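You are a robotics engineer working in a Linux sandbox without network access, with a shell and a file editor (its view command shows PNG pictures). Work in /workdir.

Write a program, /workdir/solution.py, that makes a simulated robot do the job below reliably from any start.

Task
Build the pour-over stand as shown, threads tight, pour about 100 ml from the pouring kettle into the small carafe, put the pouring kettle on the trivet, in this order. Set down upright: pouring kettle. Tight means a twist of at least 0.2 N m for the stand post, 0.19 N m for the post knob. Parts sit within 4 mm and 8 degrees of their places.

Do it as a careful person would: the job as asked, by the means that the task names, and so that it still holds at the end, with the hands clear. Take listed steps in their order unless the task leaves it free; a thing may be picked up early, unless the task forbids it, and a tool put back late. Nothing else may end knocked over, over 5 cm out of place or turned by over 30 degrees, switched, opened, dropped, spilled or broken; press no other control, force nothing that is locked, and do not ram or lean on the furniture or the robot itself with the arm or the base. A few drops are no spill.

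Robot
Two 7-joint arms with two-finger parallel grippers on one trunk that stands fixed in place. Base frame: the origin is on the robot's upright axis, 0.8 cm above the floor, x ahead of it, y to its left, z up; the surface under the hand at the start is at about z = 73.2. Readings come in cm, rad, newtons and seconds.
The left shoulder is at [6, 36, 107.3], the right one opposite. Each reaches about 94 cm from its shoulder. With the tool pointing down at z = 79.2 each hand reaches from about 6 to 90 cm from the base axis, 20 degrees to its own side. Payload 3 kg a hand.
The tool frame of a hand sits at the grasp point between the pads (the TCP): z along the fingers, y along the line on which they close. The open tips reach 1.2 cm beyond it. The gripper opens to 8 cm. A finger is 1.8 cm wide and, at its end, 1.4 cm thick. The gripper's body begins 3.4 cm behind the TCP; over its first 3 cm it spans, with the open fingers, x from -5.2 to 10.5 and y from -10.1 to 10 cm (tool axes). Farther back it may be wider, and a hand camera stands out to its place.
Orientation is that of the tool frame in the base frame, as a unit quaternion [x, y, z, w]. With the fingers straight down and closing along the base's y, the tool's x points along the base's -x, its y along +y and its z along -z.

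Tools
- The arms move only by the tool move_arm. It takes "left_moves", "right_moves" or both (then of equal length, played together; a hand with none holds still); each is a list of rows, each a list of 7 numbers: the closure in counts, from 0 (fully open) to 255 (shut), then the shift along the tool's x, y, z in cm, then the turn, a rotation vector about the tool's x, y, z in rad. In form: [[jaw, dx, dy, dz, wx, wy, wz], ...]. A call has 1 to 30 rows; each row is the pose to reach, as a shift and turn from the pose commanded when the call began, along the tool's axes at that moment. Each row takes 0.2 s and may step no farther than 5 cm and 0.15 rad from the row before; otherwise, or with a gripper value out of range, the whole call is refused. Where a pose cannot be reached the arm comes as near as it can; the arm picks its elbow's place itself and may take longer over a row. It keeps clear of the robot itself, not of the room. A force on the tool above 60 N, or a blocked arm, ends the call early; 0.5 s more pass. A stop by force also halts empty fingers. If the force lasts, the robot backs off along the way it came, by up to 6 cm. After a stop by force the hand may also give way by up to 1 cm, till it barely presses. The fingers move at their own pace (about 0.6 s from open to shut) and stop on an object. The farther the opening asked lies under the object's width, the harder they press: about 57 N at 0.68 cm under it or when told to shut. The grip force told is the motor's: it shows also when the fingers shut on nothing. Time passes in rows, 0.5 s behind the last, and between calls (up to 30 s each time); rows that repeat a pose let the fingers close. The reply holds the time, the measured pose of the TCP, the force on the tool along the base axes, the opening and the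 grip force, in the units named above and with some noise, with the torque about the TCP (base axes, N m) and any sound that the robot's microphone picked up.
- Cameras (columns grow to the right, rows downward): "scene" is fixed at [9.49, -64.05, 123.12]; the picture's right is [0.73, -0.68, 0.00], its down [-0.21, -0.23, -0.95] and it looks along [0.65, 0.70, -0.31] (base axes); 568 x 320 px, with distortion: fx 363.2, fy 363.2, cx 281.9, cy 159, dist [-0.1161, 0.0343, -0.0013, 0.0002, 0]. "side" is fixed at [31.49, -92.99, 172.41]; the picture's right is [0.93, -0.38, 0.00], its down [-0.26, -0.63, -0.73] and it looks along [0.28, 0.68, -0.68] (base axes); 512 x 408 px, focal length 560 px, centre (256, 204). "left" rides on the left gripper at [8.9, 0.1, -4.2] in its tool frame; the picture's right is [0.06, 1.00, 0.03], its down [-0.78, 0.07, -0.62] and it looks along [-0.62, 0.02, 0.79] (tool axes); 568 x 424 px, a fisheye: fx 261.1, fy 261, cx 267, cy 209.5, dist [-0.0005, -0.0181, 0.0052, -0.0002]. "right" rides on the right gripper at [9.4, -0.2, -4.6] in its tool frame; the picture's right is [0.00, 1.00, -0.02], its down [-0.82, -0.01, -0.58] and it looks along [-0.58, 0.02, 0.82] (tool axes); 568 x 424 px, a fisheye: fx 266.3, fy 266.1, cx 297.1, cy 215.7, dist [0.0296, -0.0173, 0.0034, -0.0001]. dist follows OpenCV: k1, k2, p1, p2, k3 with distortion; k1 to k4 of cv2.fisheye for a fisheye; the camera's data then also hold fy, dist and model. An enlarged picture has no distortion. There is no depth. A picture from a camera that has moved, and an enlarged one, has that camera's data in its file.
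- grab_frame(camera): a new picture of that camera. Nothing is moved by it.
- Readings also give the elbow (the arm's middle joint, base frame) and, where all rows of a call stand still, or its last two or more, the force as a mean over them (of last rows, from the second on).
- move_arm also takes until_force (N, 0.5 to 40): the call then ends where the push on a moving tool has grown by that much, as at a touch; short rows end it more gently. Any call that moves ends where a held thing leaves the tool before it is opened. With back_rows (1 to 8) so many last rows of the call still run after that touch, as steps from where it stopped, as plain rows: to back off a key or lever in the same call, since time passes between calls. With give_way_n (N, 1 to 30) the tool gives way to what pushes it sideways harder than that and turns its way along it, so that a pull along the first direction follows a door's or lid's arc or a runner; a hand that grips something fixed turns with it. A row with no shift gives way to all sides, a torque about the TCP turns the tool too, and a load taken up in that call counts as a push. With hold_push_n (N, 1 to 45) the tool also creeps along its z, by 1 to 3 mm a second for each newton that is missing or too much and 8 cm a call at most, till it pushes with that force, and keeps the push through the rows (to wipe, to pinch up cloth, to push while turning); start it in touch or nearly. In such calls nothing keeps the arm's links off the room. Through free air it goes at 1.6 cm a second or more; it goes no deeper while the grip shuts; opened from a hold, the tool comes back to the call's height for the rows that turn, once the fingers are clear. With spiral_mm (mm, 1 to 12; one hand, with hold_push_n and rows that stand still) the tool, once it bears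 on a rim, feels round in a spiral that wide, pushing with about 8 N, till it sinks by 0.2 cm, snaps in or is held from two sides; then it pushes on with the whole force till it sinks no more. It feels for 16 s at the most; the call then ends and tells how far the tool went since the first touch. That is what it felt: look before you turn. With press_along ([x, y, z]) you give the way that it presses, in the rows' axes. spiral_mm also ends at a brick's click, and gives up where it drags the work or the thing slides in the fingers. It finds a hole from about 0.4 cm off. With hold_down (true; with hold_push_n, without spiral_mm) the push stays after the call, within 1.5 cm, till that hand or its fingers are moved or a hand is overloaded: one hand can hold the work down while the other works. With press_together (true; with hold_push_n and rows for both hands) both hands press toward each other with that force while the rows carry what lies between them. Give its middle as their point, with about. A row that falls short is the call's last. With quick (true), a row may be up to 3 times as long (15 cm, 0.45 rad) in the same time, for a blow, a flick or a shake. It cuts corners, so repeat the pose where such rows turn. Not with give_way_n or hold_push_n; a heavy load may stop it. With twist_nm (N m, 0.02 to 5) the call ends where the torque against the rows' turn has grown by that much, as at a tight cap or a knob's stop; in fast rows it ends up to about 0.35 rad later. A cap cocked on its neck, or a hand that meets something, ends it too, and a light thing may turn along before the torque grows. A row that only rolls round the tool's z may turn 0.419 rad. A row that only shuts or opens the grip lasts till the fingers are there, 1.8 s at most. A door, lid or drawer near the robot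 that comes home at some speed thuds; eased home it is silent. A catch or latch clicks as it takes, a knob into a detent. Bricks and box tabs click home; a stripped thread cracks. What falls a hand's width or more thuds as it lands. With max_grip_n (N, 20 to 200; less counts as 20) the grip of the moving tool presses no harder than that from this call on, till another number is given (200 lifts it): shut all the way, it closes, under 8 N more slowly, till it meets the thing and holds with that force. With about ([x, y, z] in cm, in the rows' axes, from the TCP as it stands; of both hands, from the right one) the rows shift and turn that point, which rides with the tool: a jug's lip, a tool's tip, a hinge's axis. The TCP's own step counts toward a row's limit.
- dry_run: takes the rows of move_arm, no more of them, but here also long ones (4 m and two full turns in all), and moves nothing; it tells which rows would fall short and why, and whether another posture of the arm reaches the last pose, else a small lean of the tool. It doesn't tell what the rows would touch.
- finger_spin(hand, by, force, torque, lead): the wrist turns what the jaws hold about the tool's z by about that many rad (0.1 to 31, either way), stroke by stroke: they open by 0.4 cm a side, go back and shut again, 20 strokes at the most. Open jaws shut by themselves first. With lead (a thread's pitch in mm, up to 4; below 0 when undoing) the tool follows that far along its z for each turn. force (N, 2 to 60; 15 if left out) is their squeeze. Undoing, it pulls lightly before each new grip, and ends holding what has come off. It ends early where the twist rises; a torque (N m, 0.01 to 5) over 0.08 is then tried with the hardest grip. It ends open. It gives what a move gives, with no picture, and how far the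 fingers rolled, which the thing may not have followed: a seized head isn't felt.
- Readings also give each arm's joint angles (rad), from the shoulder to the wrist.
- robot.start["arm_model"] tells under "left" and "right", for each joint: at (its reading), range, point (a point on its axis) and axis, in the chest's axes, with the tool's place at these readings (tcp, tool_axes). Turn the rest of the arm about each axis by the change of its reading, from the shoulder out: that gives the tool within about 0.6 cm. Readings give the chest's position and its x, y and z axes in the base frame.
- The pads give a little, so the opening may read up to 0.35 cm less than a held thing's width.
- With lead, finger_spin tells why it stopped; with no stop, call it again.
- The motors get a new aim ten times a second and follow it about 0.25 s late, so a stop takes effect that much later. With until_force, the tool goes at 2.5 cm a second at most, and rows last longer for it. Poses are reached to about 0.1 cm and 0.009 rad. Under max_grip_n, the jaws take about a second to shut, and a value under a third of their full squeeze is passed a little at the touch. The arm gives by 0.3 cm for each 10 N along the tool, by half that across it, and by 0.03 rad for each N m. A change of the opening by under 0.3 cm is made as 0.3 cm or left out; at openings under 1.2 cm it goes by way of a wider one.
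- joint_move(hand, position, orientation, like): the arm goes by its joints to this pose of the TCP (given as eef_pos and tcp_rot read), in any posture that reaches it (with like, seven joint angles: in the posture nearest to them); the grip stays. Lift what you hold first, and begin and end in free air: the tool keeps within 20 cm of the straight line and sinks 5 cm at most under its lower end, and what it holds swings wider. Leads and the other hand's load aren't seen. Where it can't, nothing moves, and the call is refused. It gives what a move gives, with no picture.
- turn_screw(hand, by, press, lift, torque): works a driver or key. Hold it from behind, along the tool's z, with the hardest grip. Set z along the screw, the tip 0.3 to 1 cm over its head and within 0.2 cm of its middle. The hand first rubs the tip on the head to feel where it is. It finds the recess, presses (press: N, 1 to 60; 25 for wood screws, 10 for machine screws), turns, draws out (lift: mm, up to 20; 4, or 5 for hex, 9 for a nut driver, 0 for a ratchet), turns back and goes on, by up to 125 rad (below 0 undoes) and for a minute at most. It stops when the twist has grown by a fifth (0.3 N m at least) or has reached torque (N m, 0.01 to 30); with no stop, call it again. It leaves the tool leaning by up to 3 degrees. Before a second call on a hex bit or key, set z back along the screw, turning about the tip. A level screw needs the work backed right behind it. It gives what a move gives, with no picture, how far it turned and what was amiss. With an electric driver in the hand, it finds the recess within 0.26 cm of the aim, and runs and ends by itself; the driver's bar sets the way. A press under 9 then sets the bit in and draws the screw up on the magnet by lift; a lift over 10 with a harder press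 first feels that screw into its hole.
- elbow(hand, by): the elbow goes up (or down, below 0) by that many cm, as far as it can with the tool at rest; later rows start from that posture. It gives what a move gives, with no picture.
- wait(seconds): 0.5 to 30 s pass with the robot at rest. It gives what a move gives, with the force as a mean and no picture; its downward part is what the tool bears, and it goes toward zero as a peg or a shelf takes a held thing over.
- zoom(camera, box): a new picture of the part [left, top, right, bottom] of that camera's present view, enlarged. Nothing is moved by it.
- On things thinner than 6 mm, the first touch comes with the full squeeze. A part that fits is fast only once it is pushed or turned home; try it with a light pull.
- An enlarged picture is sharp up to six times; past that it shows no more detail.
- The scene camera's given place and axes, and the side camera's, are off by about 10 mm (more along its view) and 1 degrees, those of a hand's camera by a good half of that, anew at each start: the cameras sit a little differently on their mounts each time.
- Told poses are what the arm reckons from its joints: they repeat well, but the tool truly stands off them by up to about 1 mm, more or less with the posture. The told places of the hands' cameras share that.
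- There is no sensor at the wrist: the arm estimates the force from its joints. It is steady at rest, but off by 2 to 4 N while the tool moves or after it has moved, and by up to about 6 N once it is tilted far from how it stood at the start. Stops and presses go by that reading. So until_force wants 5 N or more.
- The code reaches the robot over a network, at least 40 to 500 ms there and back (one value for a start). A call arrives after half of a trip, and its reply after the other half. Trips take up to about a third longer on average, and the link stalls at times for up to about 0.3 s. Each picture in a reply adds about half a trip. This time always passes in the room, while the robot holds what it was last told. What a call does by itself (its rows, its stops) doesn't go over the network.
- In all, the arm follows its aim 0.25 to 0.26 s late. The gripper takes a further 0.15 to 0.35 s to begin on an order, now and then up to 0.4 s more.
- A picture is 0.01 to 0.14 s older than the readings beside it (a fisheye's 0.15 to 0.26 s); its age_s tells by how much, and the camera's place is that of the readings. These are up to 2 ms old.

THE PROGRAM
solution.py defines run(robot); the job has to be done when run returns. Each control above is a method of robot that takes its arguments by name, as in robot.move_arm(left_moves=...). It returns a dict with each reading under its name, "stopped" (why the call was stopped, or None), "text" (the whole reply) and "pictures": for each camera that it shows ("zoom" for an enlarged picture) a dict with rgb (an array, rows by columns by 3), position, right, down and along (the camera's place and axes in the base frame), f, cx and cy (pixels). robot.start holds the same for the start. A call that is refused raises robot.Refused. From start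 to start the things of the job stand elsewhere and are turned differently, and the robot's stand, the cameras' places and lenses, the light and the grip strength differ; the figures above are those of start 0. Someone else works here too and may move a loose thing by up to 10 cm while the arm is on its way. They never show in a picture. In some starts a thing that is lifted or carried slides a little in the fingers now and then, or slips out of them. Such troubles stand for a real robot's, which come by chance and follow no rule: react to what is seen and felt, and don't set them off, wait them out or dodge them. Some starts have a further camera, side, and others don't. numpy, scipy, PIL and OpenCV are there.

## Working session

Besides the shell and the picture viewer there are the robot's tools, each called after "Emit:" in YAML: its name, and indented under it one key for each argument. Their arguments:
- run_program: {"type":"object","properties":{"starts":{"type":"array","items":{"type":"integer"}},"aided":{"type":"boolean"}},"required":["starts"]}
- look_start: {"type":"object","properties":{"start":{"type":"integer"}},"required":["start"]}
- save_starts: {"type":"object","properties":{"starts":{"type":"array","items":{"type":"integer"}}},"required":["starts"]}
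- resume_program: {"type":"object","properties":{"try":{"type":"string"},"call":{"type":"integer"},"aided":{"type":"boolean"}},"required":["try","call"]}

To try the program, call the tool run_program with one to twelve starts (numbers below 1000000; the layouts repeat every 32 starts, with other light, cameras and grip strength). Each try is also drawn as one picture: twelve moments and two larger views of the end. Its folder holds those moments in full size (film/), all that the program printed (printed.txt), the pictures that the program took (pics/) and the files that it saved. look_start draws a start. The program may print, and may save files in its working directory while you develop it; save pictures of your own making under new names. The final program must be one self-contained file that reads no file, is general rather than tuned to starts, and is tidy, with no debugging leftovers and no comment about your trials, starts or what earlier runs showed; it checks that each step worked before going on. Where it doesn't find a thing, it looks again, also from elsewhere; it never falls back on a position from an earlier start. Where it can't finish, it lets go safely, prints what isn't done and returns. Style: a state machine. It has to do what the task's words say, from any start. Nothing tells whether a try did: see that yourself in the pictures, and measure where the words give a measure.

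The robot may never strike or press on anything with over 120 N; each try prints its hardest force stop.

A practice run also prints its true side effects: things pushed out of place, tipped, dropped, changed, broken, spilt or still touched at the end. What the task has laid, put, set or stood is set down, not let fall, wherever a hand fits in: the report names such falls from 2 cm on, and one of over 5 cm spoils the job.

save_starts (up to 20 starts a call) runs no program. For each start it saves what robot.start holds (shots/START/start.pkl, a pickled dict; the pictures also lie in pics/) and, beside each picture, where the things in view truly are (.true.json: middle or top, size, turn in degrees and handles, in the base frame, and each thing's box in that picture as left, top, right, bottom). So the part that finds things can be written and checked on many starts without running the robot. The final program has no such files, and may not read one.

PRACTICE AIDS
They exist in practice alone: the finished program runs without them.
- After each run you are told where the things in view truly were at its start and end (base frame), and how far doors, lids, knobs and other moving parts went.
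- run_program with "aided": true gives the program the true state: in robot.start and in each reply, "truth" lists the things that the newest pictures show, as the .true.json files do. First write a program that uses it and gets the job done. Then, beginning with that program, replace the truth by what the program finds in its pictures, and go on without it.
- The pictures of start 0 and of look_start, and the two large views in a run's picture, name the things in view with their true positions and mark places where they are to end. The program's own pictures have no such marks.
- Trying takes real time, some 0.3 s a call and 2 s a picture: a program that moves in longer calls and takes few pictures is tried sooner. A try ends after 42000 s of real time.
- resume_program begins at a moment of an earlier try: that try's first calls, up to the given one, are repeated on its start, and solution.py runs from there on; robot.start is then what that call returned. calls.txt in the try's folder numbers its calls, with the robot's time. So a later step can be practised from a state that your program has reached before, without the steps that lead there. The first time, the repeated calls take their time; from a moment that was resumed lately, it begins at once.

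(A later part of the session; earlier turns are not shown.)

```bash
cd /workdir && cat src/a_geometry.py src/b_shapes.py src/c_things.py
```

```text
from dataclasses import dataclass
from enum import Enum

import cv2
import numpy as np
from scipy import ndimage
from scipy.sparse import csgraph
from scipy.spatial.transform import Rotation

UP = np.array([0.0, 0.0, 1.0])


# ---------------------------------------------------------------- geometry (cm, rad; poses are 4x4)

def unit(v):
    v = np.asarray(v, float)
    return v / np.maximum(np.linalg.norm(v, axis=-1, keepdims=True), 1e-12)


def norm(v):
    return np.linalg.norm(v, axis=-1)


def wrap(angle):
    return (angle + np.pi) % (2 * np.pi) - np.pi


def heading(angle):
    return np.stack([np.cos(angle), np.sin(angle), np.zeros_like(angle)], -1)


def pose(position=(0, 0, 0), rotation=np.eye(3)):
    position, rotation = np.asarray(position, float), np.asarray(rotation, float)
    out = np.zeros(np.broadcast_shapes(position.shape[:-1], rotation.shape[:-2]) + (4, 4))
    out[..., :3, :3], out[..., :3, 3], out[..., 3, 3] = rotation, position, 1
    return out


def shift(x=0.0, y=0.0, z=0.0):
    return pose(np.stack(np.broadcast_arrays(x, y, z), -1))


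def turn(x=0.0, y=0.0, z=0.0):
    vector = np.stack(np.broadcast_arrays(x, y, z), -1).astype(float)
    matrices = Rotation.from_rotvec(vector.reshape(-1, 3)).as_matrix()
    return pose(rotation=matrices.reshape(vector.shape[:-1] + (3, 3)))


def rotvec(poses):
    vectors = Rotation.from_matrix(poses[..., :3, :3].reshape(-1, 3, 3)).as_rotvec()
    return vectors.reshape(poses.shape[:-2] + (3,))


def inverse(poses):
    back = np.swapaxes(poses[..., :3, :3], -1, -2)
    return pose(-(back @ poses[..., :3, 3:])[..., 0], back)


def place(poses):
    return poses[..., :3, 3]


def yaw_of(poses):
    return np.arctan2(poses[..., 1, 0], poses[..., 0, 0])


def apply(poses, points):
    """Points (n, 3) carried by one pose, or by each of many."""
    points = np.asarray(points, float)
    if points.ndim == 1:
        return poses[..., :3, :3] @ points + place(poses)
    return points @ np.swapaxes(poses[..., :3, :3], -1, -2) + poses[..., None, :3, 3]


def frame(position, z_axis, x_hint):
    """The pose with this z axis whose x axis is nearest to the hint."""
    z, hint = np.broadcast_arrays(unit(z_axis), np.asarray(x_hint, float))
    y = unit(np.cross(z, hint))
    return pose(position, np.stack([np.cross(y, z), y, z], -1))


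def blend(a, b, share):
    """The pose that share of the straight way from a to b."""
    out = a @ turn(*np.moveaxis(rotvec(inverse(a) @ b) * share, -1, 0))
    out[..., :3, 3] = place(a) + (place(b) - place(a)) * share
    return out


def apart(a, b):
    """Distance and angle between poses."""
    return norm(place(a) - place(b)), norm(rotvec(inverse(a) @ b))


def all_round(count):
    return turn(z=np.arange(count) * 2 * np.pi / count)


def box_distance(points, low, high):
    beyond = np.maximum(low - points, points - high)
    return norm(np.maximum(beyond, 0)) + np.minimum(beyond.max(-1), 0)
from a_geometry import *


# ---------------------------------------------------------------- shapes

def lathe(profile, at=np.eye(4), sides=48):
    """Rings of a solid of revolution; the (radius, height) profile runs outward, up and inward."""
    around = heading(np.arange(sides) * 2 * np.pi / sides)
    return np.array([apply(at, around * max(r, 1e-3) + UP * z) for r, z in profile])


def plate(discs, profile, sides=64):
    """Rings round the hull of discs (x, y, radius), one for each (inset, height); inset None is a cap."""
    discs = np.array(discs, float)
    around = heading((np.arange(sides) + 0.5) * 2 * np.pi / sides)
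    outer = discs[np.argmax(around[:, :2] @ discs[:, :2].T + discs[:, 2], 1)]
    outline = outer * [1, 1, 0] + around * outer[:, 2:]
    cap = outline.mean(0) + 1e-3 * (outline - outline.mean(0))
    return np.array([(cap if inset is None else outline - around * inset) + UP * z for inset, z in profile])


def block(low, high, radius=0.02, sides=16):
    discs = [(x, y, radius) for x in (low[0] + radius, high[0] - radius) for y in (low[1] + radius, high[1] - radius)]
    return plate(discs, [(None, low[2]), (0, low[2]), (0, high[2]), (None, high[2])], sides)


def tube(line, sides=20):
    """Rings along a line of (x, z, radius) in the xz plane."""
    line = np.array(line, float)
    middles = np.stack([line[:, 0], 0 * line[:, 0], line[:, 1]], -1)
    ways = np.gradient(middles, axis=0)
    return np.array([lathe([(r, 0)], frame(m, w, [0, 1, 0]), sides)[0] for m, w, r in zip(middles, ways, line[:, 2])])


def spread(count):
    """For items cut into these numbers of pieces: each piece's item and the share at its middle."""
    item = np.repeat(np.arange(len(count)), count)
    return item, (np.arange(len(item)) - np.repeat(np.cumsum(count) - count, count) + 0.5) / count[item]


def thin_out(points, spacing):
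    return np.unique(np.round(points / spacing).astype(int), axis=0, return_index=True)[1]


class Shape:
    """A rigid thing made of (rings, tone) skins: its edges, its surface and the distance to it."""

    def __init__(self, *skins, fine=0.2):
        self.fine, self.grid = fine, None
        edges, faces = zip(*(self._skin(rings, tone) for rings, tone in skins))
        self.edge, self.tangent, self.side_a, self.side_b, self.length = (np.concatenate(v) for v in zip(*edges))
        self.surface, self.normal, self.tone = (np.concatenate(v) for v in zip(*faces))
        self.sharp = np.sum(self.side_a * self.side_b, -1) < 0.77
        self.low, self.high = self.surface.min(0), self.surface.max(0)
        self.middle = (self.low + self.high) / 2
        self.radius = norm(self.surface - self.middle).max()
        self.hull = self.surface[thin_out(self.surface, 1.0)]
        samples = thin_out(self.surface, 5 * fine)
        self.samples = samples[self.tone[samples] > 0]

    def _skin(self, rings, tone):
        ahead = np.roll(rings, -1, 1)
        facing = unit(np.cross(ahead[1:] - rings[:-1], rings[1:] - ahead[:-1]))
        rims = np.concatenate([-facing[:1], facing, -facing[-1:]])
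        pairs = ((rings, rings[:-1]), (ahead, rings[1:]), (rims[:-1], np.roll(facing, 1, 1)), (rims[1:], facing))
        start, end, side_a, side_b = (np.concatenate([v.reshape(-1, 3) for v in pair]) for pair in pairs)
        length = norm(end - start)
        count = np.ceil((length - 0.02) / (1.5 * self.fine)).astype(int)
        i, share = spread(count)
        edges = (start[i] + (end - start)[i] * share[:, None], unit(end - start)[i], side_a[i], side_b[i],
                 length[i] / count[i])
        a, b, c, d = (v.reshape(-1, 3) for v in (rings[:-1], ahead[:-1], rings[1:], ahead[1:]))
        i, share = spread(np.ceil(norm(c - a) / (0.7 * self.fine)).astype(int))
        start, end = a[i] + (c - a)[i] * share[:, None], b[i] + (d - b)[i] * share[:, None]
        j, share = spread(np.ceil(norm(end - start) / (0.7 * self.fine)).astype(int))
        return edges, (start[j] + (end - start)[j] * share[:, None], facing.reshape(-1, 3)[i[j]], np.full(len(j), tone))

    def distance(self, points):
        """Distance from the surface, for points in the shape's frame."""
        pad = np.full(3, 12 * self.fine)
        if self.grid is None:
            free = np.ones(np.ceil((self.high - self.low + 2 * pad) / self.fine).astype(int) + 2, bool)
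            free[tuple(np.round((self.surface - self.low + pad) / self.fine).astype(int).T)] = False
            self.grid = (ndimage.distance_transform_edt(free) * self.fine).astype(np.float32)
        near = np.clip(points, self.low - pad, self.high + pad)
        cell = ((near - self.low + pad) / self.fine + 0.5).astype(int)
        inner = self.grid[cell[..., 0], cell[..., 1], cell[..., 2]]
        return np.maximum(inner, norm(points - np.clip(points, self.low, self.high)))

    def hides(self, points, eye):
        """Which points the shape hides from the eye (all in the shape's frame)."""
        way = unit(eye - points)
        along = np.sum((self.middle - points) * way, -1)
        half = np.sqrt(np.maximum(self.radius ** 2 - norm(points + way * along[:, None] - self.middle) ** 2, 0))
        gone, end = np.maximum(along - half, 0), np.minimum(along + half, norm(eye - points))
        hidden = np.zeros(len(points), bool)
        live = np.flatnonzero(gone < end)
        while len(live):
            gap = self.distance(points[live] + way[live] * gone[live, None])
            hidden[live] = gap < 0.5 * self.fine
            gone[live] += np.maximum(gap - self.fine, 0.4 * self.fine)
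            live = live[~hidden[live] & (gone[live] < end[live])]
        return hidden

    def contour(self, eye):
        """The edges in sight from the eye: points, tangents and weights."""
        sight = eye - self.edge
        front_a, front_b = np.sum(self.side_a * sight, -1) > 0, np.sum(self.side_b * sight, -1) > 0
        i = np.flatnonzero((front_a != front_b) | (self.sharp & front_a))
        outward = unit(self.side_a[i] + self.side_b[i])
        seen = ~self.hides(self.edge[i] + (1.6 * outward + 2 * unit(sight[i])) * self.fine, eye)
        weight = self.length[i] * np.where(front_a[i] != front_b[i], 1.0, 0.4)
        return self.edge[i][seen], self.tangent[i][seen], weight[seen]

    def patches(self, eye):
        """Points of the surface that face the eye, and their tones."""
        i = self.samples[np.sum(self.normal[self.samples] * unit(eye - self.surface[self.samples]), -1) > 0.45]
        i = i[~self.hides(self.surface[i] + 2.5 * self.fine * self.normal[i], eye)]
        return self.surface[i], self.tone[i]


class Wire:
    """A thing known by a few straight edges only."""

    def __init__(self, segments, spacing):
        start, end = np.swapaxes(np.array(segments, float), 0, 1)
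        i, share = spread(np.ceil(norm(end - start) / spacing).astype(int))
        self.edges = start[i] + (end - start)[i] * share[:, None], unit(end - start)[i], np.full(len(i), spacing)
        self.hull = self.edges[0]
        self.middle = self.hull.mean(0)

    def contour(self, eye):
        return self.edges

    def patches(self, eye):
        return np.zeros((0, 3)), np.zeros(0, int)
from b_shapes import *


# ---------------------------------------------------------------- the things of the job, each with its foot at z = 0

PLAIN, BLACK, WHITE, WOOD, WARM, GREEN, GLASS = range(7)

BASE_TOP, RECESS_FLOOR, STUD_TOP, STUD_X, RECESS_X = 1.8, 1.4, 3.0, -6.25, 3.05
SPAN = RECESS_X - STUD_X
THREAD_LEAD, DRIPPER_TOP = 1.5, 7.1
PAD_FLOOR, POST_SHOULDER, POST_TOP, ARM_TOP, HUB_TOP, FLANGE, TRIVET_TOP = 1.0, 14.8, 17.9, 1.0, 2.0, 2.0, 0.8
CARAFE_INSIDE = [(1.7, 9.0), (2.4, 7.0), (3.0, 4.6), (2.95, 1.4), (2.15, 0.35), (0, 0.35)]
KETTLE_INSIDE = [(3.1, 10.0), (4.0, 0.9), (3.9, 0.3), (0, 0.3)]
HANDLE = frame([-8.8, 0, 2.25], [1.15, 0, 6.15], [1, 0, 0])
SPOUT = [(4.0, 1.6, 0.55), (4.9, 1.65, 0.55), (5.6, 2.1, 0.55), (6.2, 3.1, 0.53), (6.75, 4.8, 0.5), (7.15, 6.5, 0.48),
         (7.6, 7.9, 0.46), (8.3, 8.95, 0.44), (9.1, 9.42, 0.43), (9.8, 9.45, 0.42), (10.7, 9.15, 0.4)]
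FINGER_EDGES = np.array([[(0.873, 0.943, -0.35), (0.873, 0.943, 0.85)], [(0.883, 1.432, -0.35), (0.883, 1.432, 0.8)],
                         [(0.712, 0.3, 1.215), (0.712, 1.2, 1.215)], [(-0.813, 0.2, -0.455), (-0.813, 0.75, -0.455)],
                         [(0.975, 1.644, -0.7), (0.975, 2.487, -2.0)], [(1.038, 2.526, -2.3), (1.038, 2.526, -3.1)],
                         [(-0.942, 0.889, -0.6), (-0.942, 1.369, -1.5)], [(1.405, -1.0, -3.321), (1.405, 0.8, -3.321)]])


def finger_wire(gap):
    """The edges of the fingers and the palm that the hand's camera sees, in the tool's frame."""
    one = FINGER_EDGES + [0, gap / 2, 0]
    return Wire(np.concatenate([one, one * [1, -1, 1]]), 0.15)


def build_shapes():
    corners = [(x, y, 1.8) for x in (-7.45, 7.45) for y in (-4.2, 4.2)]
    base = plate(corners, [(None, 0), (0, 0), (0, BASE_TOP - 0.06)])
    recess = plate([(RECESS_X, 0, 3.08)], [(0, BASE_TOP), (0, RECESS_FLOOR), (None, RECESS_FLOOR)])
    ring = plate([(SPAN, 0, 2.3)], [(0, 0), (0, ARM_TOP)])
    blade = plate([(0, 0, 1.3), (SPAN, 0, 2.95)], [(0, 0), (0, ARM_TOP - 0.04)])
    return {
        "room": Wire([[(0, -70, 0), (0, 0, 0)], [(0, 0, 0), (45, 0, 0)], [(8, 4.9, 16.9), (45, 4.9, 16.9)],
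                      [(8, 4.9, 16.9), (8, 30, 16.9)]], 1.0),
        "leaflet": Wire([[(0, -21, 0.2), (0, 21, 0.2)], [(0, 21, 0.2), (14, 21, 26.4)], [(0, -21, 0.2), (14, -21, 26.4)],
                         [(14, -21, 26.4), (14, 21, 26.4)]], 1.0),
        "base": Shape((np.concatenate([base, recess]), BLACK),
                      (lathe([(0.47, BASE_TOP), (0.45, STUD_TOP), (0, STUD_TOP)], shift(STUD_X), 16), PLAIN)),
        "trivet": Shape((lathe([(0, 0), (5, 0), (5, 0.7), (0, TRIVET_TOP)], sides=64), BLACK)),
        "cork pad": Shape((lathe([(0, 0), (3, 0), (3, 1), (2.95, 1.4), (2.8, 1.4), (2.6, PAD_FLOOR), (0, PAD_FLOOR)]), WARM),
                          fine=0.1),
        "carafe": Shape((lathe([(0, 0), (2.45, 0), (3.25, 1.3), (3.35, 2.5), (3.35, 4.6), (3.1, 5.8), (2.6, 7.4), (2.02, 9),
                                (2.02, 10.3), (2.2, 11), (2.65, 12.1), (2.3, 12.2), (1.7, 10.3)] + CARAFE_INSIDE), GLASS)),
        "post": Shape((lathe([(0, 0), (1.9, 0), (1.9, 0.3), (1.2, 1.3)], sides=32), WARM),
                      (lathe([(1.1, 1.3), (1.1, POST_SHOULDER), (0.5, POST_SHOULDER)], sides=32), WOOD),
                      (lathe([(0.5, POST_SHOULDER), (0.48, POST_TOP), (0, POST_TOP)], sides=24), PLAIN), fine=0.15),
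        "brass arm": Shape((np.concatenate([ring[:1], blade, ring[::-1]]), WARM),
                           (lathe([(1.3, ARM_TOP), (1.3, HUB_TOP), (0.62, HUB_TOP), (0.56, 0)], sides=32), WARM), fine=0.15),
        "knob": Shape((lathe([(0, 0), (1.39, 0), (1.39, 1.35), (1.18, 1.72), (0.6, 1.86), (0, 1.9)], sides=32), BLACK), fine=0.1),
        "dripper": Shape((lathe([(0, 0), (2.2, 0), (2.2, FLANGE), (2.9, FLANGE), (2.9, 2.5), (2.35, 2.5), (2.45, 2.85),
                                 (4.68, 6.92), (4.5, 7.05)], sides=64), GREEN),
                         (lathe([(4.5, 7.05), (2.1, 2.9), (0.7, 0.6)], sides=64), WHITE)),
        "kettle": Shape((lathe([(0, 0), (4.1, 0), (4.22, 0.9), (3.3, 9.8)], sides=64), WHITE),
                        (lathe([(3.3, 9.8), (3.35, 10.1)] + KETTLE_INSIDE, sides=64), PLAIN),
                        (lathe([(0, 0), (1.02, 0), (1.02, 6.25), (0, 6.25)], HANDLE, 24), WOOD),
                        (tube([(-7.6, 8.4, 0.38), (-7.2, 8.85, 0.38), (-6.7, 9.05, 0.38), (-3.6, 8.7, 0.38)]), BLACK),
                        (tube(SPOUT), WHITE)),
    }


def pinches(point, tilts, depth=0.0, rise=0.0):
    """Tool poses that close along y on a point, leaning from straight down by these degrees, either way round."""
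    tilts = np.radians(tilts)
    poses = shift(z=rise * abs(np.sin(tilts))) @ pose(point) @ turn(y=np.pi - tilts) @ shift(z=-depth)
    return np.concatenate([poses, poses @ turn(z=np.pi)])


@dataclass
class Part:
    """How a thing is held and where it goes. The first grasp is the best, and the only one to screw with."""
    parent: str
    seat: np.ndarray
    entry: float
    width: float
    opening: float
    grasps: np.ndarray
    thread: float = 0.0
    grip: float = 200.0
    round: bool = True

    def __post_init__(self):
        self.grasps = np.concatenate(self.grasps)


PARTS = {
    "cork pad": Part("base", shift(RECESS_X, 0, RECESS_FLOOR), entry=0.4, width=5.85, opening=7.8, grip=40,
                     grasps=[pinches(UP, [0, 15, 30], 0.85, 0.5)]),
    "carafe": Part("cork pad", shift(z=PAD_FLOOR), entry=0.5, width=4.3, opening=7.4, grip=40,
                   grasps=[pinches(9.6 * UP, [0, 15], 0.2), pinches(9.6 * UP, [30, 50, 70], 0.7)]),
    "post": Part("base", shift(STUD_X, 0, BASE_TOP), entry=0.6, width=2.1, opening=4.2, thread=0.6,
                 grasps=[pinches(14.9 * UP, [0])[:1], pinches(12 * UP, [60, 75, 90], 0.45), pinches(8 * UP, [65, 90], 0.4),
                         pinches(5 * UP, [65], 0.3)]),
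    "brass arm": Part("post", shift(z=POST_SHOULDER), entry=3.1, width=2.55, opening=4.2, round=False,
                      grasps=[turn(z=a) @ pinches(1.55 * UP, [0, -15, 15, -30, 30], 0.8, 0.5) for a in (0, -0.5, 0.5)]),
    "knob": Part("brass arm", shift(z=HUB_TOP), entry=0.3, width=2.65, opening=4.4, thread=0.8,
                 grasps=[pinches(0.75 * UP, [0, 15, 30], 0.75, 0.5)]),
    "dripper": Part("brass arm", shift(SPAN, 0, -1.3), entry=2.3, width=0.5, opening=2.5, grip=40,
                    grasps=[shift(0, 3.95, 5.85) @ turn(x=-0.49) @ pinches(0 * UP, [0, -20, 20, -40, 40], 0, 0.3)]),
    "kettle": Part("trivet", shift(z=TRIVET_TOP), entry=1.0, width=2.0, opening=4.4, round=False,
                   grasps=[pinches([-8.0, 0, 6.5], [50, 70]), pinches([-7.9, 0, 7.1], [30, 10, -10], 0.3)]
                   + [HANDLE @ turn(z=a) @ pinches(4.9 * UP, [15, 40], 0.3) for a in (-1.0, -0.5, 0.5, 1.0)]),
}
```

```bash
cd /workdir && cat src/d_vision.py
```

```text
from c_things import *


# ---------------------------------------------------------------- pictures

OPPONENT = np.array([[1 / 3, 1 / 3, 1 / 3], [1, -1, 0], [0.5, 0.5, -1]], np.float32)


def camera_pose(shot):
    return frame(shot["position"], shot["along"], shot["right"])


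def through_lens(shot, points):
    """Pixels of points given in the camera's frame."""
    flat = points[..., :2] / np.maximum(points[..., 2:], 1e-3)
    if shot.get("model") == "fisheye":
        radius = norm(points[..., :2]) + 1e-9
        angle = np.arctan2(radius, points[..., 2])
        flat = points[..., :2] * (angle * np.polyval([*shot["dist"][::-1], 1], angle ** 2) / radius)[..., None]
    return flat * [shot["f"], shot.get("fy", shot["f"])] + [shot["cx"], shot["cy"]]


def read(image, pixels):
    flat = np.resize(pixels.astype(np.float32), (pixels.size // 2048 + 1, 1024, 2))
    values = cv2.remap(image, np.clip(flat, -9, 9000), None, cv2.INTER_LINEAR, borderMode=cv2.BORDER_REPLICATE)
    return values.reshape(-1, image.shape[2])[:pixels.size // 2].reshape(pixels.shape[:-1] + image.shape[2:])


def ramp(value, zero, one):
    return np.clip((value - zero) / (one - zero), 0, 1)


class Camera:
    """A hand's camera: where it is said to sit on the tool, where it does sit, and how it sees the table."""

    def __init__(self, shot, tool):
        self.shot, self.table_colour = shot, None
        self.told = self.mount = inverse(tool) @ camera_pose(shot)

    def box(self, tool, points):
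        """The square part of the view that holds the points, or None if they are out of view."""
        pixels = through_lens(self.shot, apply(inverse(tool @ self.mount), points))
        size = self.shot["rgb"].shape[1::-1]
        low, high = np.clip(pixels.min(0), 0, size), np.clip(pixels.max(0), 0, size)
        return [int(v) for v in (*low, *high)] if min(high - low) > 8 else None


class Picture:
    def __init__(self, shot, camera, gap):
        self.shot, self.camera, self.gap, self.made = shot, camera, gap, {}
        self.tool = camera_pose(shot) @ inverse(camera.told)

    @property
    def eye(self):
        return place(self.tool @ self.camera.mount)

    def project(self, points):
        return through_lens(self.shot, apply(inverse(self.tool @ self.camera.mount), points))

    def pixel(self, points):
        """The size of a pixel at these points."""
        local = apply(inverse(self.tool @ self.camera.mount), points)
        far = norm(local) if self.shot.get("model") else np.maximum(local[..., 2], 0.6 * norm(local))
        return np.median(far) / self.shot["f"]

    def holds(self, points):
        pixels = self.project(points)
        return np.all((pixels > 2) & (pixels < np.array(self.shot["rgb"].shape[1::-1]) - 3), -1)

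    def shows(self, points):
        """Which points lie in the picture and not behind the hand's own body or fingers."""
        eye = place(self.camera.mount)
        ray = apply(inverse(self.tool), points) - eye
        seen = self.holds(points) & (unit(ray) @ self.camera.mount[:3, 2] > 0.52)
        for x in (1.05, 0, -1.05):
            share = (x - eye[0]) / np.minimum(ray[..., 0], -1e-6)
            out, z = abs(eye[1] + ray[..., 1] * share) - self.gap / 2, eye[2] + ray[..., 2] * share
            finger = (out > ramp(z, -0.8, -1.0) - 0.12) & (out < 1.4 + 1.1 * ramp(z, -0.4, -2.1))
            seen &= (share > 1) | (z > 1.3) | ((z > -3.0) & ~finger)
        return seen

    def colours(self, blur):
        """Lightness, redness and yellowness on a log scale, blurred by about that many pixels."""
        key = "colours", round(2 * np.log2(max(blur, 0.7)))
        if key not in self.made:
            logs = np.log(self.shot["rgb"].astype(np.float32) + 20) @ OPPONENT.T
            self.made[key] = cv2.GaussianBlur(logs, (0, 0), 2 ** (key[1] / 2))
        return self.made[key]

    def edge_field(self, width):
        """The way that edges run, as a vector of the doubled angle, spread over about that many pixels."""
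        key = "edges", round(2 * np.log2(max(width, 1)))
        if key not in self.made:
            width = 2 ** (key[1] / 2)
            dy, dx = np.gradient(self.colours(width / 4), axis=(0, 1))
            tensor = np.stack([(dx * dx - dy * dy).sum(-1), (2 * dx * dy).sum(-1), (dx * dx + dy * dy).sum(-1)], -1)
            tensor = cv2.GaussianBlur(tensor / np.sqrt(tensor[..., 2:] + 1e-6), (0, 0), width / 1.6)
            self.made[key] = tensor[..., :2] / (tensor[..., 2:] + 0.04 / width)
        return self.made[key]

    def edginess(self, points, tangents, slack):
        """From -1 to 1, how much the picture has edges along the tangents within the slack (cm) of the points."""
        pixels = self.project(points)
        run = unit(self.project(points + 0.1 * tangents) - pixels)
        field = read(self.edge_field(slack / self.pixel(points)), pixels)
        return field[..., 0] * (run[..., 1] ** 2 - run[..., 0] ** 2) - 2 * field[..., 1] * run[..., 0] * run[..., 1]

    def match(self, points, tangents, reach):
        """For contour points: the way across, how far that way the best edge lies, and how clear it is."""
        across = unit(np.cross(points - self.eye, tangents))
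        along = unit(np.cross(across, points - self.eye))
        pixel = self.pixel(points)
        reach = max(reach, 2.5 * pixel)
        step = reach / 7
        offsets = np.arange(-9, 10) * step
        blur = max(0.7, 0.5 * step / pixel)
        strips = points + along * np.array([-2, 0, 2])[:, None, None, None] * blur * pixel + across * offsets[:, None, None]
        colours = read(self.colours(blur), self.project(strips))
        jump = norm(np.gradient(colours.mean(0), axis=0)) * 2.5 * blur * pixel / step
        drift = norm(colours[2] - colours[0]) * 0.6
        clarity = jump ** 2 / (jump ** 2 + 6 * drift ** 2 + 0.035 ** 2)
        peak = (jump[1:-1] > jump[:-2]) & (jump[1:-1] >= jump[2:])
        merit = (clarity * np.sqrt(jump) * np.exp(-(offsets[:, None] / reach) ** 2))[1:-1] * peak
        best, each = merit.argmax(0) + 1, np.arange(len(points))
        before, top, after = (jump[best + k, each] for k in (-1, 0, 1))
        offset = offsets[best] + step * np.clip(0.5 * (after - before) / (2 * top - before - after + 1e-9), -0.5, 0.5)
        return across, offset, clarity[best, each] * peak.any(0)

    def tones(self, points):
        """From 0 to 1, how much the colour at each point is of each tone."""
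        light, red, yellow = np.moveaxis(read(self.colours(0.12 / self.pixel(points)), self.project(points)), -1, 0)
        table = self.camera.table_colour
        light, pale = light - table[0], ramp(yellow / table[2], 0.8, 0.55)
        return np.stack([0 * light, ramp(light, 0.0, -0.25) * pale, ramp(light, -0.25, 0.1) * pale,
                         ramp(light, -0.05, -0.3) * ramp(red - table[1], -0.05, 0.05) * ramp(yellow / table[2], 0.25, 0.45),
                         ramp(light, -0.7, -0.4) * (1 - pale), ramp(red, 0.02, -0.1),
                         ramp(yellow / table[2], 0.97, 0.85) * ramp(light, -0.6, -0.35) * ramp(light, 0.35, 0.2)], -1)


# ---------------------------------------------------------------- fitting shapes to pictures

def in_sight(picture, points, covers):
    seen = picture.shows(points)
    for shape, at in covers:
        back = inverse(at)
        seen[seen] = ~shape.hides(apply(back, points[seen] + 0.7 * unit(picture.eye - points[seen])), apply(back, picture.eye))
    return seen


def sight_edges(picture, shape, at, reach, covers):
    """The shape's contour points in sight, with the way across, the offset and clarity of their edges, and weights."""
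    points, tangents, weight = shape.contour(apply(inverse(at), picture.eye))
    points, tangents = apply(at, points), tangents @ at[:3, :3].T
    weight = weight * norm(np.cross(unit(points - picture.eye), tangents))
    seen = in_sight(picture, points, covers)
    if seen.sum() < 8:
        return None
    return points[seen], *picture.match(points[seen], tangents[seen], reach), weight[seen]


def levers(points, across, axes):
    """How a small shift and turn in the given frame moves the points across their edges."""
    points, across = apply(inverse(axes), points), across @ axes[:3, :3]
    return np.concatenate([across, np.cross(points, across)], -1)


def nudge(change):
    return pose(change[:3]) @ turn(*change[3:])


def robust_solve(rows, spread_of, so_far):
    """The change that best explains the (levers, offsets, weights, tolerance) rows, within the given spreads."""
    lever, offset, weight, tolerance = (np.concatenate(v) for v in zip(*rows))
    stiffness, change = 1 / np.maximum(spread_of, 1e-5) ** 2, np.zeros(len(so_far))
    for widen in (2, 1.5, 1, 1, 1):
        trust = weight / (1 + ((offset - lever @ change) / (widen * tolerance)) ** 2) ** 2
        change = np.linalg.solve(lever.T @ (lever * trust[:, None]) + np.diag(stiffness),
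                                 lever.T @ (trust * offset) - stiffness * so_far)
    return change


def fit(shape, at, pictures, freedom, covers=(), axes=None, reaches=(0.8, 0.4, 0.2, 0.12)):
    """The pose near the given one whose contours best meet the pictures' edges; freedom is its spread in the axes."""
    axes, moved = pose(apply(at, shape.middle)) if axes is None else axes, np.zeros(6)
    relative = inverse(axes) @ at
    for reach in reaches:
        rows = []
        for picture in pictures:
            if edges := sight_edges(picture, shape, axes @ relative, reach, covers):
                points, across, offset, clarity, weight = edges
                pixel = picture.pixel(points)
                rows.append((levers(points, across, axes), offset, weight * clarity / (0.1 + pixel) ** 2,
                             np.full(len(points), max(0.5 * reach, pixel))))
        if rows:
            change = robust_solve(rows, np.array(freedom), moved)
            axes, moved = axes @ nudge(change), moved + change
    return axes @ relative


def support(shape, at, pictures, covers=()):
    """The shares of the shape's contours and of its tones that the pictures bear out, or None if it is out of sight."""
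    met, whole, toned = 0, 0, []
    for picture in pictures:
        if edges := sight_edges(picture, shape, at, 0.2, covers):
            points, _, offset, clarity, weight = edges
            met += weight @ (ramp(clarity, 0.15, 0.65) * ramp(abs(offset) - picture.pixel(points), 0.14, 0.04))
            whole += weight.sum()
            points, tones = shape.patches(apply(inverse(at), picture.eye))
            points = apply(at, points)
            seen = in_sight(picture, points, covers)
            if seen.any():
                toned.extend(picture.tones(points[seen])[np.arange(seen.sum()), tones[seen]])
    return (met / whole, np.mean(toned or 1)) if whole else None


def calibrate(finger_pictures, shape=None, at=None, pictures=()):
    """Sets the cameras' mounts by the look of their own fingers and of one thing, and gives that thing's pose."""
    cameras = list(dict.fromkeys(picture.camera for picture in finger_pictures))
    spreads = np.concatenate([[1, 1, 1, 0.02, 0.02, 0.02] * len(cameras), [3, 3, 3, 0, 0, 0.2]])

    def row(picture, points, across, offset, weight, tolerance, of_thing=0):
        lever, first = np.zeros((len(points), len(spreads))), 6 * cameras.index(picture.camera)
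        lever[:, first:first + 6], lever[:, -6:] = -levers(points, across, picture.tool), of_thing
        return lever, offset, weight, np.full(len(points), tolerance)

    for reach in (0.2, 0.15, 0.1, 0.07, 0.07):
        rows = []
        for picture in finger_pictures:
            points, tangents, _ = finger_wire(picture.gap).edges
            points, tangents = apply(picture.tool, points), tangents @ picture.tool[:3, :3].T
            across, offset, clarity = picture.match(points, tangents, reach)
            rows.append(row(picture, points, across, offset, clarity * picture.holds(points) / 0.03 ** 2, 0.5 * reach))
        for picture in pictures:
            if edges := sight_edges(picture, shape, at, 4 * reach, ()):
                points, across, offset, clarity, weight = edges
                rows.append(row(picture, points, across, offset, weight * clarity / 0.3 ** 2, 2 * reach,
                                levers(points, across, at)))
        change = robust_solve(rows, spreads, 0 * spreads).reshape(-1, 6)
        for camera, its_change in zip(cameras, change):
            camera.mount = nudge(its_change) @ camera.mount
        at = at if shape is None else at @ nudge(change[-1])
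    return at


def rough_mount(finger_pictures):
    """Shifts a camera's mount till its fingers lie about where its pictures show them."""
    shifts = np.mgrid[-1.5:1.6:0.25, -1.2:1.3:0.12, -1.5:1.6:0.12].reshape(3, -1).T
    score = 0
    for picture in finger_pictures:
        points, tangents, _ = (v[::3] for v in finger_wire(picture.gap).edges)
        held = picture.holds(apply(picture.tool, points))
        score += picture.edginess(apply(picture.tool, points[held] - shifts[:, None]),
                                  tangents[held] @ picture.tool[:3, :3].T, 0.14).sum(1)
    camera = finger_pictures[0].camera
    camera.mount = pose(shifts[np.argmax(score)]) @ camera.mount


class Sweep:
    """Looks for shapes all over a part of the table, by maps of edges and tones at each height."""

    def __init__(self, pictures, low, high, floor, step=0.4, slack=0.5):
        self.pictures, self.step, self.slack, self.levels = pictures, step, slack, {}
        self.grid = np.moveaxis(np.mgrid[low[0]:high[0]:step, low[1]:high[1]:step, floor:floor + 1:2][..., 0], 0, -1)

    def level(self, height):
        if height not in self.levels:
            points, total, count = self.grid + UP * height, np.zeros(self.grid.shape[:2] + (9,)), 0.3
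            for picture in self.pictures:
                seen = picture.shows(points)
                if seen.any():
                    ways = [picture.edginess(points[seen], heading(k * np.pi / 4), self.slack) for k in range(4)]
                    total[seen] += np.c_[(ways[0] - ways[2]) / 2, (ways[1] - ways[3]) / 2, picture.tones(points[seen])]
                    count += seen[..., None]
            self.levels[height] = np.moveaxis(total / count, -1, 0).astype(np.float32)
        return self.levels[height]

    def _gather(self, points, channels, weights):
        total = np.zeros(self.grid.shape[:2], np.float32)
        for point, channel, weight in zip(points, channels, weights):
            i, j = np.round(point[:2] / self.step).astype(int)
            source = self.level(round(point[2]))[channel, max(i, 0):i if i < 0 else None, max(j, 0):j if j < 0 else None]
            total[max(-i, 0):-i if i > 0 else None, max(-j, 0):-j if j > 0 else None] += np.float32(weight) * source
        return total

    def find(self, shape, rest, yaws, count):
        """The likeliest poses of a shape that lies as in the rest pose, turned by one of the yaws."""
        above = apply(inverse(rest), UP * 300)
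        points, tangents, weight = shape.contour(above)
        some = np.searchsorted(np.cumsum(weight), (np.arange(70) + 0.5) / 70 * weight.sum())
        spots, tones = shape.patches(above)
        few = slice(None, None, len(spots) // 30 + 1)
        scores = []
        for at in turn(z=yaws) @ rest:
            run = tangents[some] @ at[:3, :3].T
            score = self._gather(np.tile(apply(at, points[some]), (2, 1)), np.repeat([0, 1], 70),
                                 np.r_[run[:, 0] ** 2 - run[:, 1] ** 2, 2 * run[:, 0] * run[:, 1]] / 70)
            if len(spots):
                score *= 0.3 + self._gather(apply(at, spots[few]), tones[few] + 2, np.ones(30)) / len(spots[few])
            scores.append(score)
        scores = np.array(scores)
        best = np.argpartition(-scores, 2000, None)[:2000]
        found = []
        for k, i, j in zip(*np.unravel_index(best[np.argsort(-scores.flat[best])], scores.shape)):
            if len(found) < count and all(norm(self.grid[i, j] - p) > 2 or abs(wrap(yaws[k] - y)) > 0.6 for p, y in found):
                found.append((self.grid[i, j], yaws[k]))
        return [pose(p) @ turn(z=y) @ rest for p, y in found]


def water_levels(now, empty):
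    """Volumes (ml), and how well a calm surface shows at each in one (picture, carafe's pose) but not in the other."""
    heights = np.arange(0.35, 8, 0.04)
    radii = np.interp(heights, *np.transpose(CARAFE_INSIDE[-2::-1])[::-1])

    def drop(picture, carafe, side):
        toward = side * (picture.eye - place(carafe))
        arc = heading(np.arctan2(toward[1], toward[0]) + np.linspace(-1.1, 1.1, 31))
        points = place(carafe) + UP * heights[:, None, None] + arc * radii[:, None, None]
        colours = picture.colours(0.04 / picture.pixel(points))
        return (read(colours, picture.project(points - 0.1 * UP)) - read(colours, picture.project(points + 0.1 * UP))) @ [1, 0, 1]

    near = drop(*now, 1) - np.maximum(drop(*empty, 1), 0)
    far = abs(drop(*now, -1) - drop(*empty, -1))
    merit = ramp(near, 0.02, 0.16).mean(1) * (0.4 + 0.6 * ramp(far, 0.02, 0.12).mean(1))
    return np.cumsum(np.pi * radii ** 2 * 0.04), merit
```

```bash
cd /workdir && cat src/e_kinematics.py src/f_scene.py
```

```text
from d_vision import *


# ---------------------------------------------------------------- the robot

STRETCHED = 0.6


def filled(low, high, radius, margin=0.0):
    """Balls (x, y, z, radius) that fill a box."""
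    ticks = [np.linspace(a + radius, b - radius, int((b - a - 2 * radius) / (1.3 * radius) + 1.9)) for a, b in zip(low, high)]
    return np.stack(np.meshgrid(*ticks, radius + margin), -1).reshape(-1, 4)


FINGER = np.concatenate([filled((-0.9, 0, -0.9), (0.9, 1.43, 1.2), 0.5), filled((-1.05, 1.0, -3.4), (1.05, 2.55, -1.0), 0.75)])
PALM = np.concatenate([filled((-3.1, -10.2, -10.8), (3.1, 10.2, -3.4), 1.9, 0.5),
                       filled((-5.2, -1.6, -8.1), (-2.0, 1.6, -4.4), 1.6, 0.6),
                       filled((3.0, -1.6, -8.6), (11.8, 1.6, -3.5), 1.6, 0.6)])
HAND_BULK = np.array([(0, 0, -26, 5.5), (0, 0, -20, 5.5), (0, 0, -14, 5.5), (0, 0, -7, 5), (0, -6, -7, 4.7), (0, 6, -7, 4.7),
                      (9, 0, -6, 2.9), (0, 0, -1, 2.5)])
FOREARM = np.array([(38, 0, 9), (30, 0, 6.5), (23, 0, 6.5), (16, 5, 6), (8, 8, 5.3), (0, 8, 5.5), (8, 0, 5), (0, 0, 6)])


def hand_balls(gap):
    """Balls that fill the fingers and then the palm, in the tool's frame."""
    finger = FINGER + [0, gap / 2, 0, 0]
    return np.concatenate([finger, finger * [1, -1, 1, 1], PALM])


class Chain:
    """One arm's joints, from the robot's arm model. Works on many postures at once."""

    def __init__(self, start, side):
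        model = start["arm_model"][side]
        chest = pose(start["chest position"], np.transpose(start["chest axes"]))
        self.home = np.array(model["at"])
        self.low, self.high = np.transpose(model["range"])
        self.points = apply(chest, model["point"])
        self.axes = unit(model["axis"]) @ chest[:3, :3].T
        self.tool = chest @ frame(model["tcp"], model["tool_axes"][2], model["tool_axes"][0])
        self.forearm = FOREARM[:, :2] * [1, -1] * np.sign((self.points[3] - self.points[4]) @ self.axes[4])
        self.cross = np.array([np.cross(np.eye(3), axis) for axis in self.axes])

    def forward(self, q):
        """The tool's pose, and a point on each joint's axis with that axis."""
        rotation, offset = np.tile(np.eye(3), (len(q), 1, 1)), np.zeros((len(q), 3))
        points, axes = np.empty((2, len(q), 7, 3))
        for j, cross in enumerate(self.cross):
            angle = (q[:, j] - self.home[j])[:, None, None]
            points[:, j], axes[:, j] = rotation @ self.points[j] + offset, rotation @ self.axes[j]
            rotation = rotation @ (np.eye(3) + np.sin(angle) * cross + (1 - np.cos(angle)) * (cross @ cross))
            offset = points[:, j] - rotation @ self.points[j]
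        return pose(offset, rotation) @ self.tool, points, axes

    def bulk(self, q):
        """Middles and radii of coarse balls round the forearm and then the hand."""
        tools, points, axes = self.forward(q)
        forearm = points[:, 4:5] + self.forearm @ axes[:, 4:6]
        return np.concatenate([forearm, apply(tools, HAND_BULK[:, :3])], 1), np.r_[FOREARM[:, 2], HAND_BULK[:, 3]]

    def step(self, q, goals, damping=1e-4, drift=None):
        """The least joint motion toward the goals (as the robot's own solver takes it), and the error before it."""
        tools, points, axes = self.forward(q)
        error = np.concatenate([(place(goals) - place(tools)) / 100, rotvec(goals @ inverse(tools))], -1)[..., None]
        across = np.concatenate([np.cross(axes, place(tools)[:, None] - points) / 100, axes], -1)
        jacobian = np.swapaxes(across, 1, 2)
        drift = np.zeros(q.shape + (1,)) if drift is None else drift[..., None]
        change = (across @ np.linalg.solve(jacobian @ across + damping * np.eye(6), error - jacobian @ drift) + drift)[..., 0]
        return change * np.minimum(1, 0.5 / (norm(change)[:, None] + 1e-9)), norm(error[:, :3, 0]) * 100 + norm(error[:, 3:, 0]) * 10

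    def slack(self, q):
        """How far each posture is from a joint's end or from a stretched arm."""
        return np.minimum(np.minimum(q - self.low, self.high - q).min(-1), q[..., 3] - STRETCHED)

    def track(self, q, goals, rounds=4):
        """The postures after short straight moves to the goals, and their slack (below 0 if they don't arrive)."""
        for _ in range(rounds):
            change, miss = self.step(q, goals)
            q = q + change
        return q, np.where(miss < 0.3, self.slack(q), -1)

    def solve(self, goals, rounds=24):
        """Several postures for each goal that keep off the joints' ends, and their slack."""
        seeds = np.array([(0, 0.2, 0, 1.8, 0, 1.2, 0.7), (0, 0.2, 0, 1.8, 0, 1.2, -2.2), (0.3, 0.4, 0, 1.9, -1.7, 1.0, 0.7),
                          (0.3, 0.4, 0, 1.9, -1.7, 1.0, -2.2), (-0.3, 0.4, 0, 1.9, 1.7, 1.0, 0.7), (-0.3, 0.4, 0, 1.9, 1.7, 1.0, -2.2)])
        q, goals = np.tile(seeds, (len(goals), 1)), np.repeat(goals, len(seeds), 0)
        away = place(goals) - self.points[0]
        q[:, 0] += self.axes[0, 2] * np.arctan2(away[:, 1], away[:, 0])
        low = np.where(np.arange(7) == 3, STRETCHED, self.low)
        for _ in range(rounds):
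            drift = np.maximum(self.low + 0.7 - q, 0) - np.maximum(q - self.high + 0.7, 0)
            drift[:, 2] -= 0.2 * q[:, 2]
            q = np.clip(q + self.step(q, goals, 2e-3, 0.5 * drift)[0], low, self.high)
        q, slack = self.track(q, goals, 3)
        return q.reshape(-1, len(seeds), 7), slack.reshape(-1, len(seeds))


class Trouble(Exception):
    """A step did not work out; lost names the things that have to be looked for anew."""

    def __init__(self, message, *lost):
        super().__init__(message)
        self.lost = lost


class Hand:
    """One arm of the robot with its gripper and camera, and what it holds."""

    def __init__(self, robot, side):
        self.robot, self.side, self.chain = robot, side, Chain(robot.start, side)
        self.outward = np.sign(self.chain.points[0, 1])
        self.held = self.hold = self.way_out = None
        self.note(robot.start)
        self.camera = Camera(robot.start["pictures"][side], self.tool)
        self.jaw = 0

    def note(self, reply):
        """Takes in the readings of a reply, and gives the reason why its call was stopped."""
        self.reply = reply
        self.tool = pose(self.reading("eef_pos"), Rotation.from_quat(self.reading("tcp_rot")).as_matrix())
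        self.q, self.gap = np.array(self.reading("joint angles")), self.reading("finger_gap")
        return reply.get("stopped")

    def reading(self, name):
        return self.reply[f"{self.side}_{name}"]

    def play(self, steps, **options):
        rows = [[self.jaw, *row] for row in np.c_[place(steps), rotvec(steps)].tolist()]
        return self.note(self.robot.move_arm(**{f"{self.side}_moves": rows}, **options))

    def stay(self, rows, **options):
        return self.play(shift(np.zeros(rows)), **options)

    def grip(self, opening, force=200):
        self.jaw = round(255 * (1 - opening / 8))
        self.stay(1, max_grip_n=force)

    def follow(self, waypoints, pace, **options):
        """Goes smoothly through the poses, at that share of the top speed. Gives the reason for a stop."""
        way = np.array([self.tool, *waypoints])
        far, angle = apart(way[:-1], way[1:])
        marks = np.r_[0, np.cumsum(np.maximum(far / 5, angle / 0.15) / pace + 1e-6)]
        calls = int(marks[-1] / 17) + 1
        rows = int(marks[-1] / calls * np.pi / 2) + 1
        eased = (1 - np.cos(np.pi * np.minimum(np.arange(1, rows + 3) / rows, 1))) / 2
        start = way[0]
        for call in range(calls):
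            index = np.interp((call + eased) / calls * marks[-1], marks, np.arange(len(way)))
            i = np.minimum(index.astype(int), len(way) - 2)
            poses = blend(way[i], way[i + 1], (index - i)[:, None])
            if stopped := self.play(inverse(start) @ poses, **options):
                return stopped
            start = poses[-1]
        return None

    def glide(self, waypoints, pace, **options):
        """Follows the poses through free air, and makes sure of arriving."""
        stopped = self.follow(waypoints, pace, **options)
        far, angle = apart(self.tool, waypoints[-1])
        if stopped or far > 1.2 or angle > 0.06:
            raise Trouble(f"the {self.side} hand did not arrive: {stopped or 'out of reach'}")

    def swing(self, q, tool):
        """Goes by the joints to the tool's pose, in this posture."""
        orientation = Rotation.from_matrix(tool[:3, :3]).as_quat()
        if stopped := self.note(self.robot.joint_move(hand=self.side, position=place(tool).tolist(),
                                                      orientation=orientation.tolist(), like=q.tolist())):
            raise Trouble(f"the {self.side} hand did not arrive: {stopped}")

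    def spin(self, torque):
        """Screws the thing between the fingers on by a few turns, and tells whether it seemed to resist."""
        stopped = self.note(self.robot.finger_spin(hand=self.side, by=25, force=30, torque=torque, lead=THREAD_LEAD))
        self.jaw = round(255 * (1 - self.gap / 8))
        if stopped and "twist" not in stopped:
            raise Trouble(f"screwing failed: {stopped}")
        return bool(stopped)

    def twist(self, most):
        """Turns on by a short stroke with the hardest grip, and gives the twist (N m) that the thing bore."""
        opening, sense = self.gap, self.chain.axes[6] @ self.chain.tool[:3, 2]
        if sense * (self.q[6] - (self.chain.low[6] + self.chain.high[6]) / 2) > 0:
            self.glide([self.tool @ turn(z=-0.5)], 0.8)
        self.grip(0)
        twists = []
        while len(twists) < 6 and max(twists, default=0) < most:
            self.follow([self.tool @ turn(z=0.08)], 0.08, twist_nm=0.3)
            twists.append(-self.tool[:3, 2] @ self.reading("torque"))
        self.grip(opening)
        dev("twist", twists=twists)  # DEV
        return twists[-1] if twists[-1] >= most else np.mean(twists)

    def look(self, points=None):
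        """A picture enlarged round the points, or the camera's whole view."""
        box = None if points is None else self.camera.box(self.tool, points)
        if box is None:
            return Picture(self.robot.grab_frame(camera=self.side)["pictures"][self.side], self.camera, self.gap)
        return Picture(self.robot.zoom(camera=self.side, box=box)["pictures"]["zoom"], self.camera, self.gap)
from e_kinematics import *


# ---------------------------------------------------------------- where things are

LYING_POST = shift(-9, 0, 1.9) @ turn(y=np.radians(93))
LOOSE = ["kettle", "trivet", "dripper", "brass arm", "post", "cork pad", "carafe", "knob"]


def wedge_distance(points, right_end, left_end):
    """Distance from a leaflet that leans back from its front edge at x = 0."""
    x, y, z = np.moveaxis(points, -1, 0)
    return np.max([0.47 * z - 0.88 * x, z - 26.5, right_end - y, y - left_end], 0)


class Scene:
    """The poses of the room and of the things that rest in it."""

    def __init__(self):
        self.shapes, self.poses, self.built = build_shapes(), {}, ["base"]
        self.clutter = np.zeros((0, 3))

    @property
    def table(self):
        return self.poses["room"][2, 3]

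    def solids(self, *but):
        return [(self.shapes[name], at) for name, at in self.poses.items()
                if name not in but and isinstance(self.shapes[name], Shape)]

    def move(self, name, at):
        """Sets a thing's pose; all that is built goes along with a part of the stand."""
        for other in self.built if name in self.built else ():
            if other != name:
                self.poses[other] = at @ inverse(self.poses[name]) @ self.poses[other]
        self.poses[name] = at

    def seat(self, name):
        return self.poses[PARTS[name].parent] @ PARTS[name].seat

    def clearance(self, middles, radii, but=()):
        """For each set of balls (sets, balls, 3), the least distance from the furniture and the things, up to 5 cm."""
        room = apply(inverse(self.poses["room"]), middles)
        beside_leaflet = apply(inverse(self.poses["room"]) @ self.poses["leaflet"], [0, -21, 0])[1]
        least = np.min([box_distance(room, [5.5, 4.9, -80], [70, 200, 16.9]), box_distance(room, [36, 4.9, 0], [70, 200, 38]),
                        68 - room[..., 0], wedge_distance(room - [40, 0, 0], -200, beside_leaflet),
                        wedge_distance(apply(inverse(self.poses["leaflet"]), middles), -21, 21)], 0)
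        least = np.minimum((least - radii).min(1) - 0.5, 5)
        low, high = middles.min(1), middles.max(1)
        for shape, at in self.solids(*but):
            near = box_distance(apply(at, shape.middle), low, high) < shape.radius + np.max(radii) + least
            gaps = shape.distance(apply(inverse(at), middles[near])) - radii
            least[near] = np.minimum(least[near], gaps.min(1))
        return least

    def free_places(self, name):
        """Upright poses on the bare table where a thing can be put down for a while: (places, turns, 4, 4)."""
        shape = self.shapes[name]
        spots = apply(self.poses["room"], np.mgrid[4:32:1.5, -70:-6:1.5, 0:1].reshape(3, -1).T)
        room = np.minimum(apply(inverse(self.poses["room"]), spots)[:, 0] + 1.5, 12)
        for points in [apply(at, other.hull) for other, at in self.solids(name)] + [self.clutter]:
            room = np.minimum(room, norm(spots[:, None, :2] - points[:, :2]).min(1, initial=12))
        merit = np.where(room > max((shape.high - shape.low)[:2]) * 0.3 + 2.5, room - 0.1 * norm(spots[:, :2] - [56, 0]), -np.inf)
        chosen = []
        while len(chosen) < 4 and np.isfinite(merit.max()):
            chosen.append(spots[merit.argmax()])
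            merit[norm(spots - chosen[-1]) < 12] = -np.inf
        return pose(np.reshape(chosen, (-1, 1, 3))) @ all_round(12) @ shift(-shape.middle[0])

    def stands_free(self, name, poses):
        """Which of these poses have the thing clear of all others, with its foot on the bare table."""
        hull = self.shapes[name].hull
        foot = apply(poses, hull[hull[:, 2] < 0.5])
        bare = np.array([norm(points[:, None, :2] - self.clutter[:, :2]).min(initial=9) > 1 for points in foot], bool)
        on_table = apply(inverse(self.poses["room"]), foot)[..., 0].min(1) > 1
        return bare & on_table & (self.clearance(apply(poses, hull), 0, [name]) > 1.5)

    def note_clutter(self, pictures):
        """Marks where the table is covered by something that is no thing of the job."""
        spots = apply(self.poses["room"], np.mgrid[1.5:38, -80:-1.5, 0:1].reshape(3, -1).T)
        votes = np.zeros(len(spots))
        for picture in pictures:
            seen = in_sight(picture, spots, self.solids()) & (self.clearance(spots[:, None], 0) > 1.5)
            if seen.any():
                votes[seen] += 0.4 - picture.tones(spots[seen])[:, WARM]
        self.clutter = spots[votes > 0.5]

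    def overlaps(self, name, at):
        points = apply(at, self.shapes[name].hull)
        return np.mean(self.clearance(points[:, None], 0, self.built if name in self.built else [name]) < 0.25) > 0.05

    def likeness(self, name, at, pictures, covers):
        """How well the pictures bear the pose out, with 1 for just well enough; None if it is out of sight."""
        shares = support(self.shapes[name], at, pictures, covers)
        if shares is None:
            return None
        return shares[0] / 0.45 if name == "carafe" else shares[0] * ramp(shares[1], -0.5, 0.3) / 0.66

    def refit(self, name, at, pictures, covers, reaches=(0.8, 0.4, 0.2, 0.12)):
        """A resting thing's pose, made to fit the pictures."""
        lying = abs(at[2, 2]) < 0.9
        turns = lying or name in ("base", "kettle") or (name == "brass arm" and name not in self.built)
        axes = frame(apply(at, self.shapes[name].middle), UP, at[:3, 2 if lying else 0])
        freedom = (2, 2, 0.3 * lying, 0, 0.05 * lying, 0.2 * turns)
        return fit(self.shapes[name], at, pictures, freedom, covers, axes, reaches)

    def search(self, names, pictures, middle, span):
        """Looks for the things within the span of a point, and gives the names of those that it doesn't find."""
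        sweep, missing = Sweep(pictures, middle - span, middle + span, self.table), list(names)
        for name in names:
            covers = self.solids(*(other for other in missing if other != "base" or name == "base"))
            turns = np.arange(60) * np.pi / 30
            rests = [(np.eye(4), turns if name in ("base", "kettle", "brass arm") else np.zeros(1))]
            rests += [(LYING_POST, turns)] * (name == "post")
            found = [self.refit(name, at, pictures, covers) for rest in rests for at in sweep.find(self.shapes[name], *rest, 6)]
            merit = [0 if self.overlaps(name, at) else self.likeness(name, at, pictures, covers) or 0 for at in found]
            if max(merit) >= 1:
                self.move(name, found[np.argmax(merit)])
                missing.remove(name)
        return missing

    def find_room(self, pictures, middle):
        """Finds the base near a point at about the table's height, and then the table's corner and the leaflet."""
        spots = middle + np.mgrid[-12:16, -25:15, 0:1].reshape(3, -1).T
        for picture in pictures:
            colours = read(picture.colours(1), picture.project(spots[picture.shows(spots)]))
            picture.camera.table_colour = np.median(colours[colours[:, 2] > np.median(colours[:, 2])], 0)
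        found = {}
        for name, span, yaws in (("base", 48, np.arange(48) * np.pi / 24), ("room", 70, np.arange(-0.5, 0.5, 0.035)),
                                 ("leaflet", 70, np.arange(-0.6, 0.6, 0.035))):
            shape, sweep = self.shapes[name], Sweep(pictures, middle - span, middle + span, middle[2], 0.8, 1.1)
            poses = [fit(shape, at, pictures, (3, 3, name == "base", 0, 0, 0.15), reaches=(1.8, 0.9, 0.5, 0.3))
                     for at in sweep.find(shape, np.eye(4), yaws, 4)]
            merit = [self.likeness(name, at, pictures, ()) or 0 for at in poses]
            dev("room", name=name, merit=merit)  # DEV
            if max(merit) < 0.9:
                raise Trouble(f"the {name} was not found")
            found[name] = poses[np.argmax(merit)]
            middle = place(found["base"])
        self.poses = found

    def refit_room(self, pictures):
        for name in ("room", "leaflet"):
            self.poses[name][2, 3] = self.poses["base"][2, 3]
            self.poses[name] = fit(self.shapes[name], self.poses[name], pictures, (1, 1, 0, 0, 0, 0.03), reaches=(1, 0.5))
```

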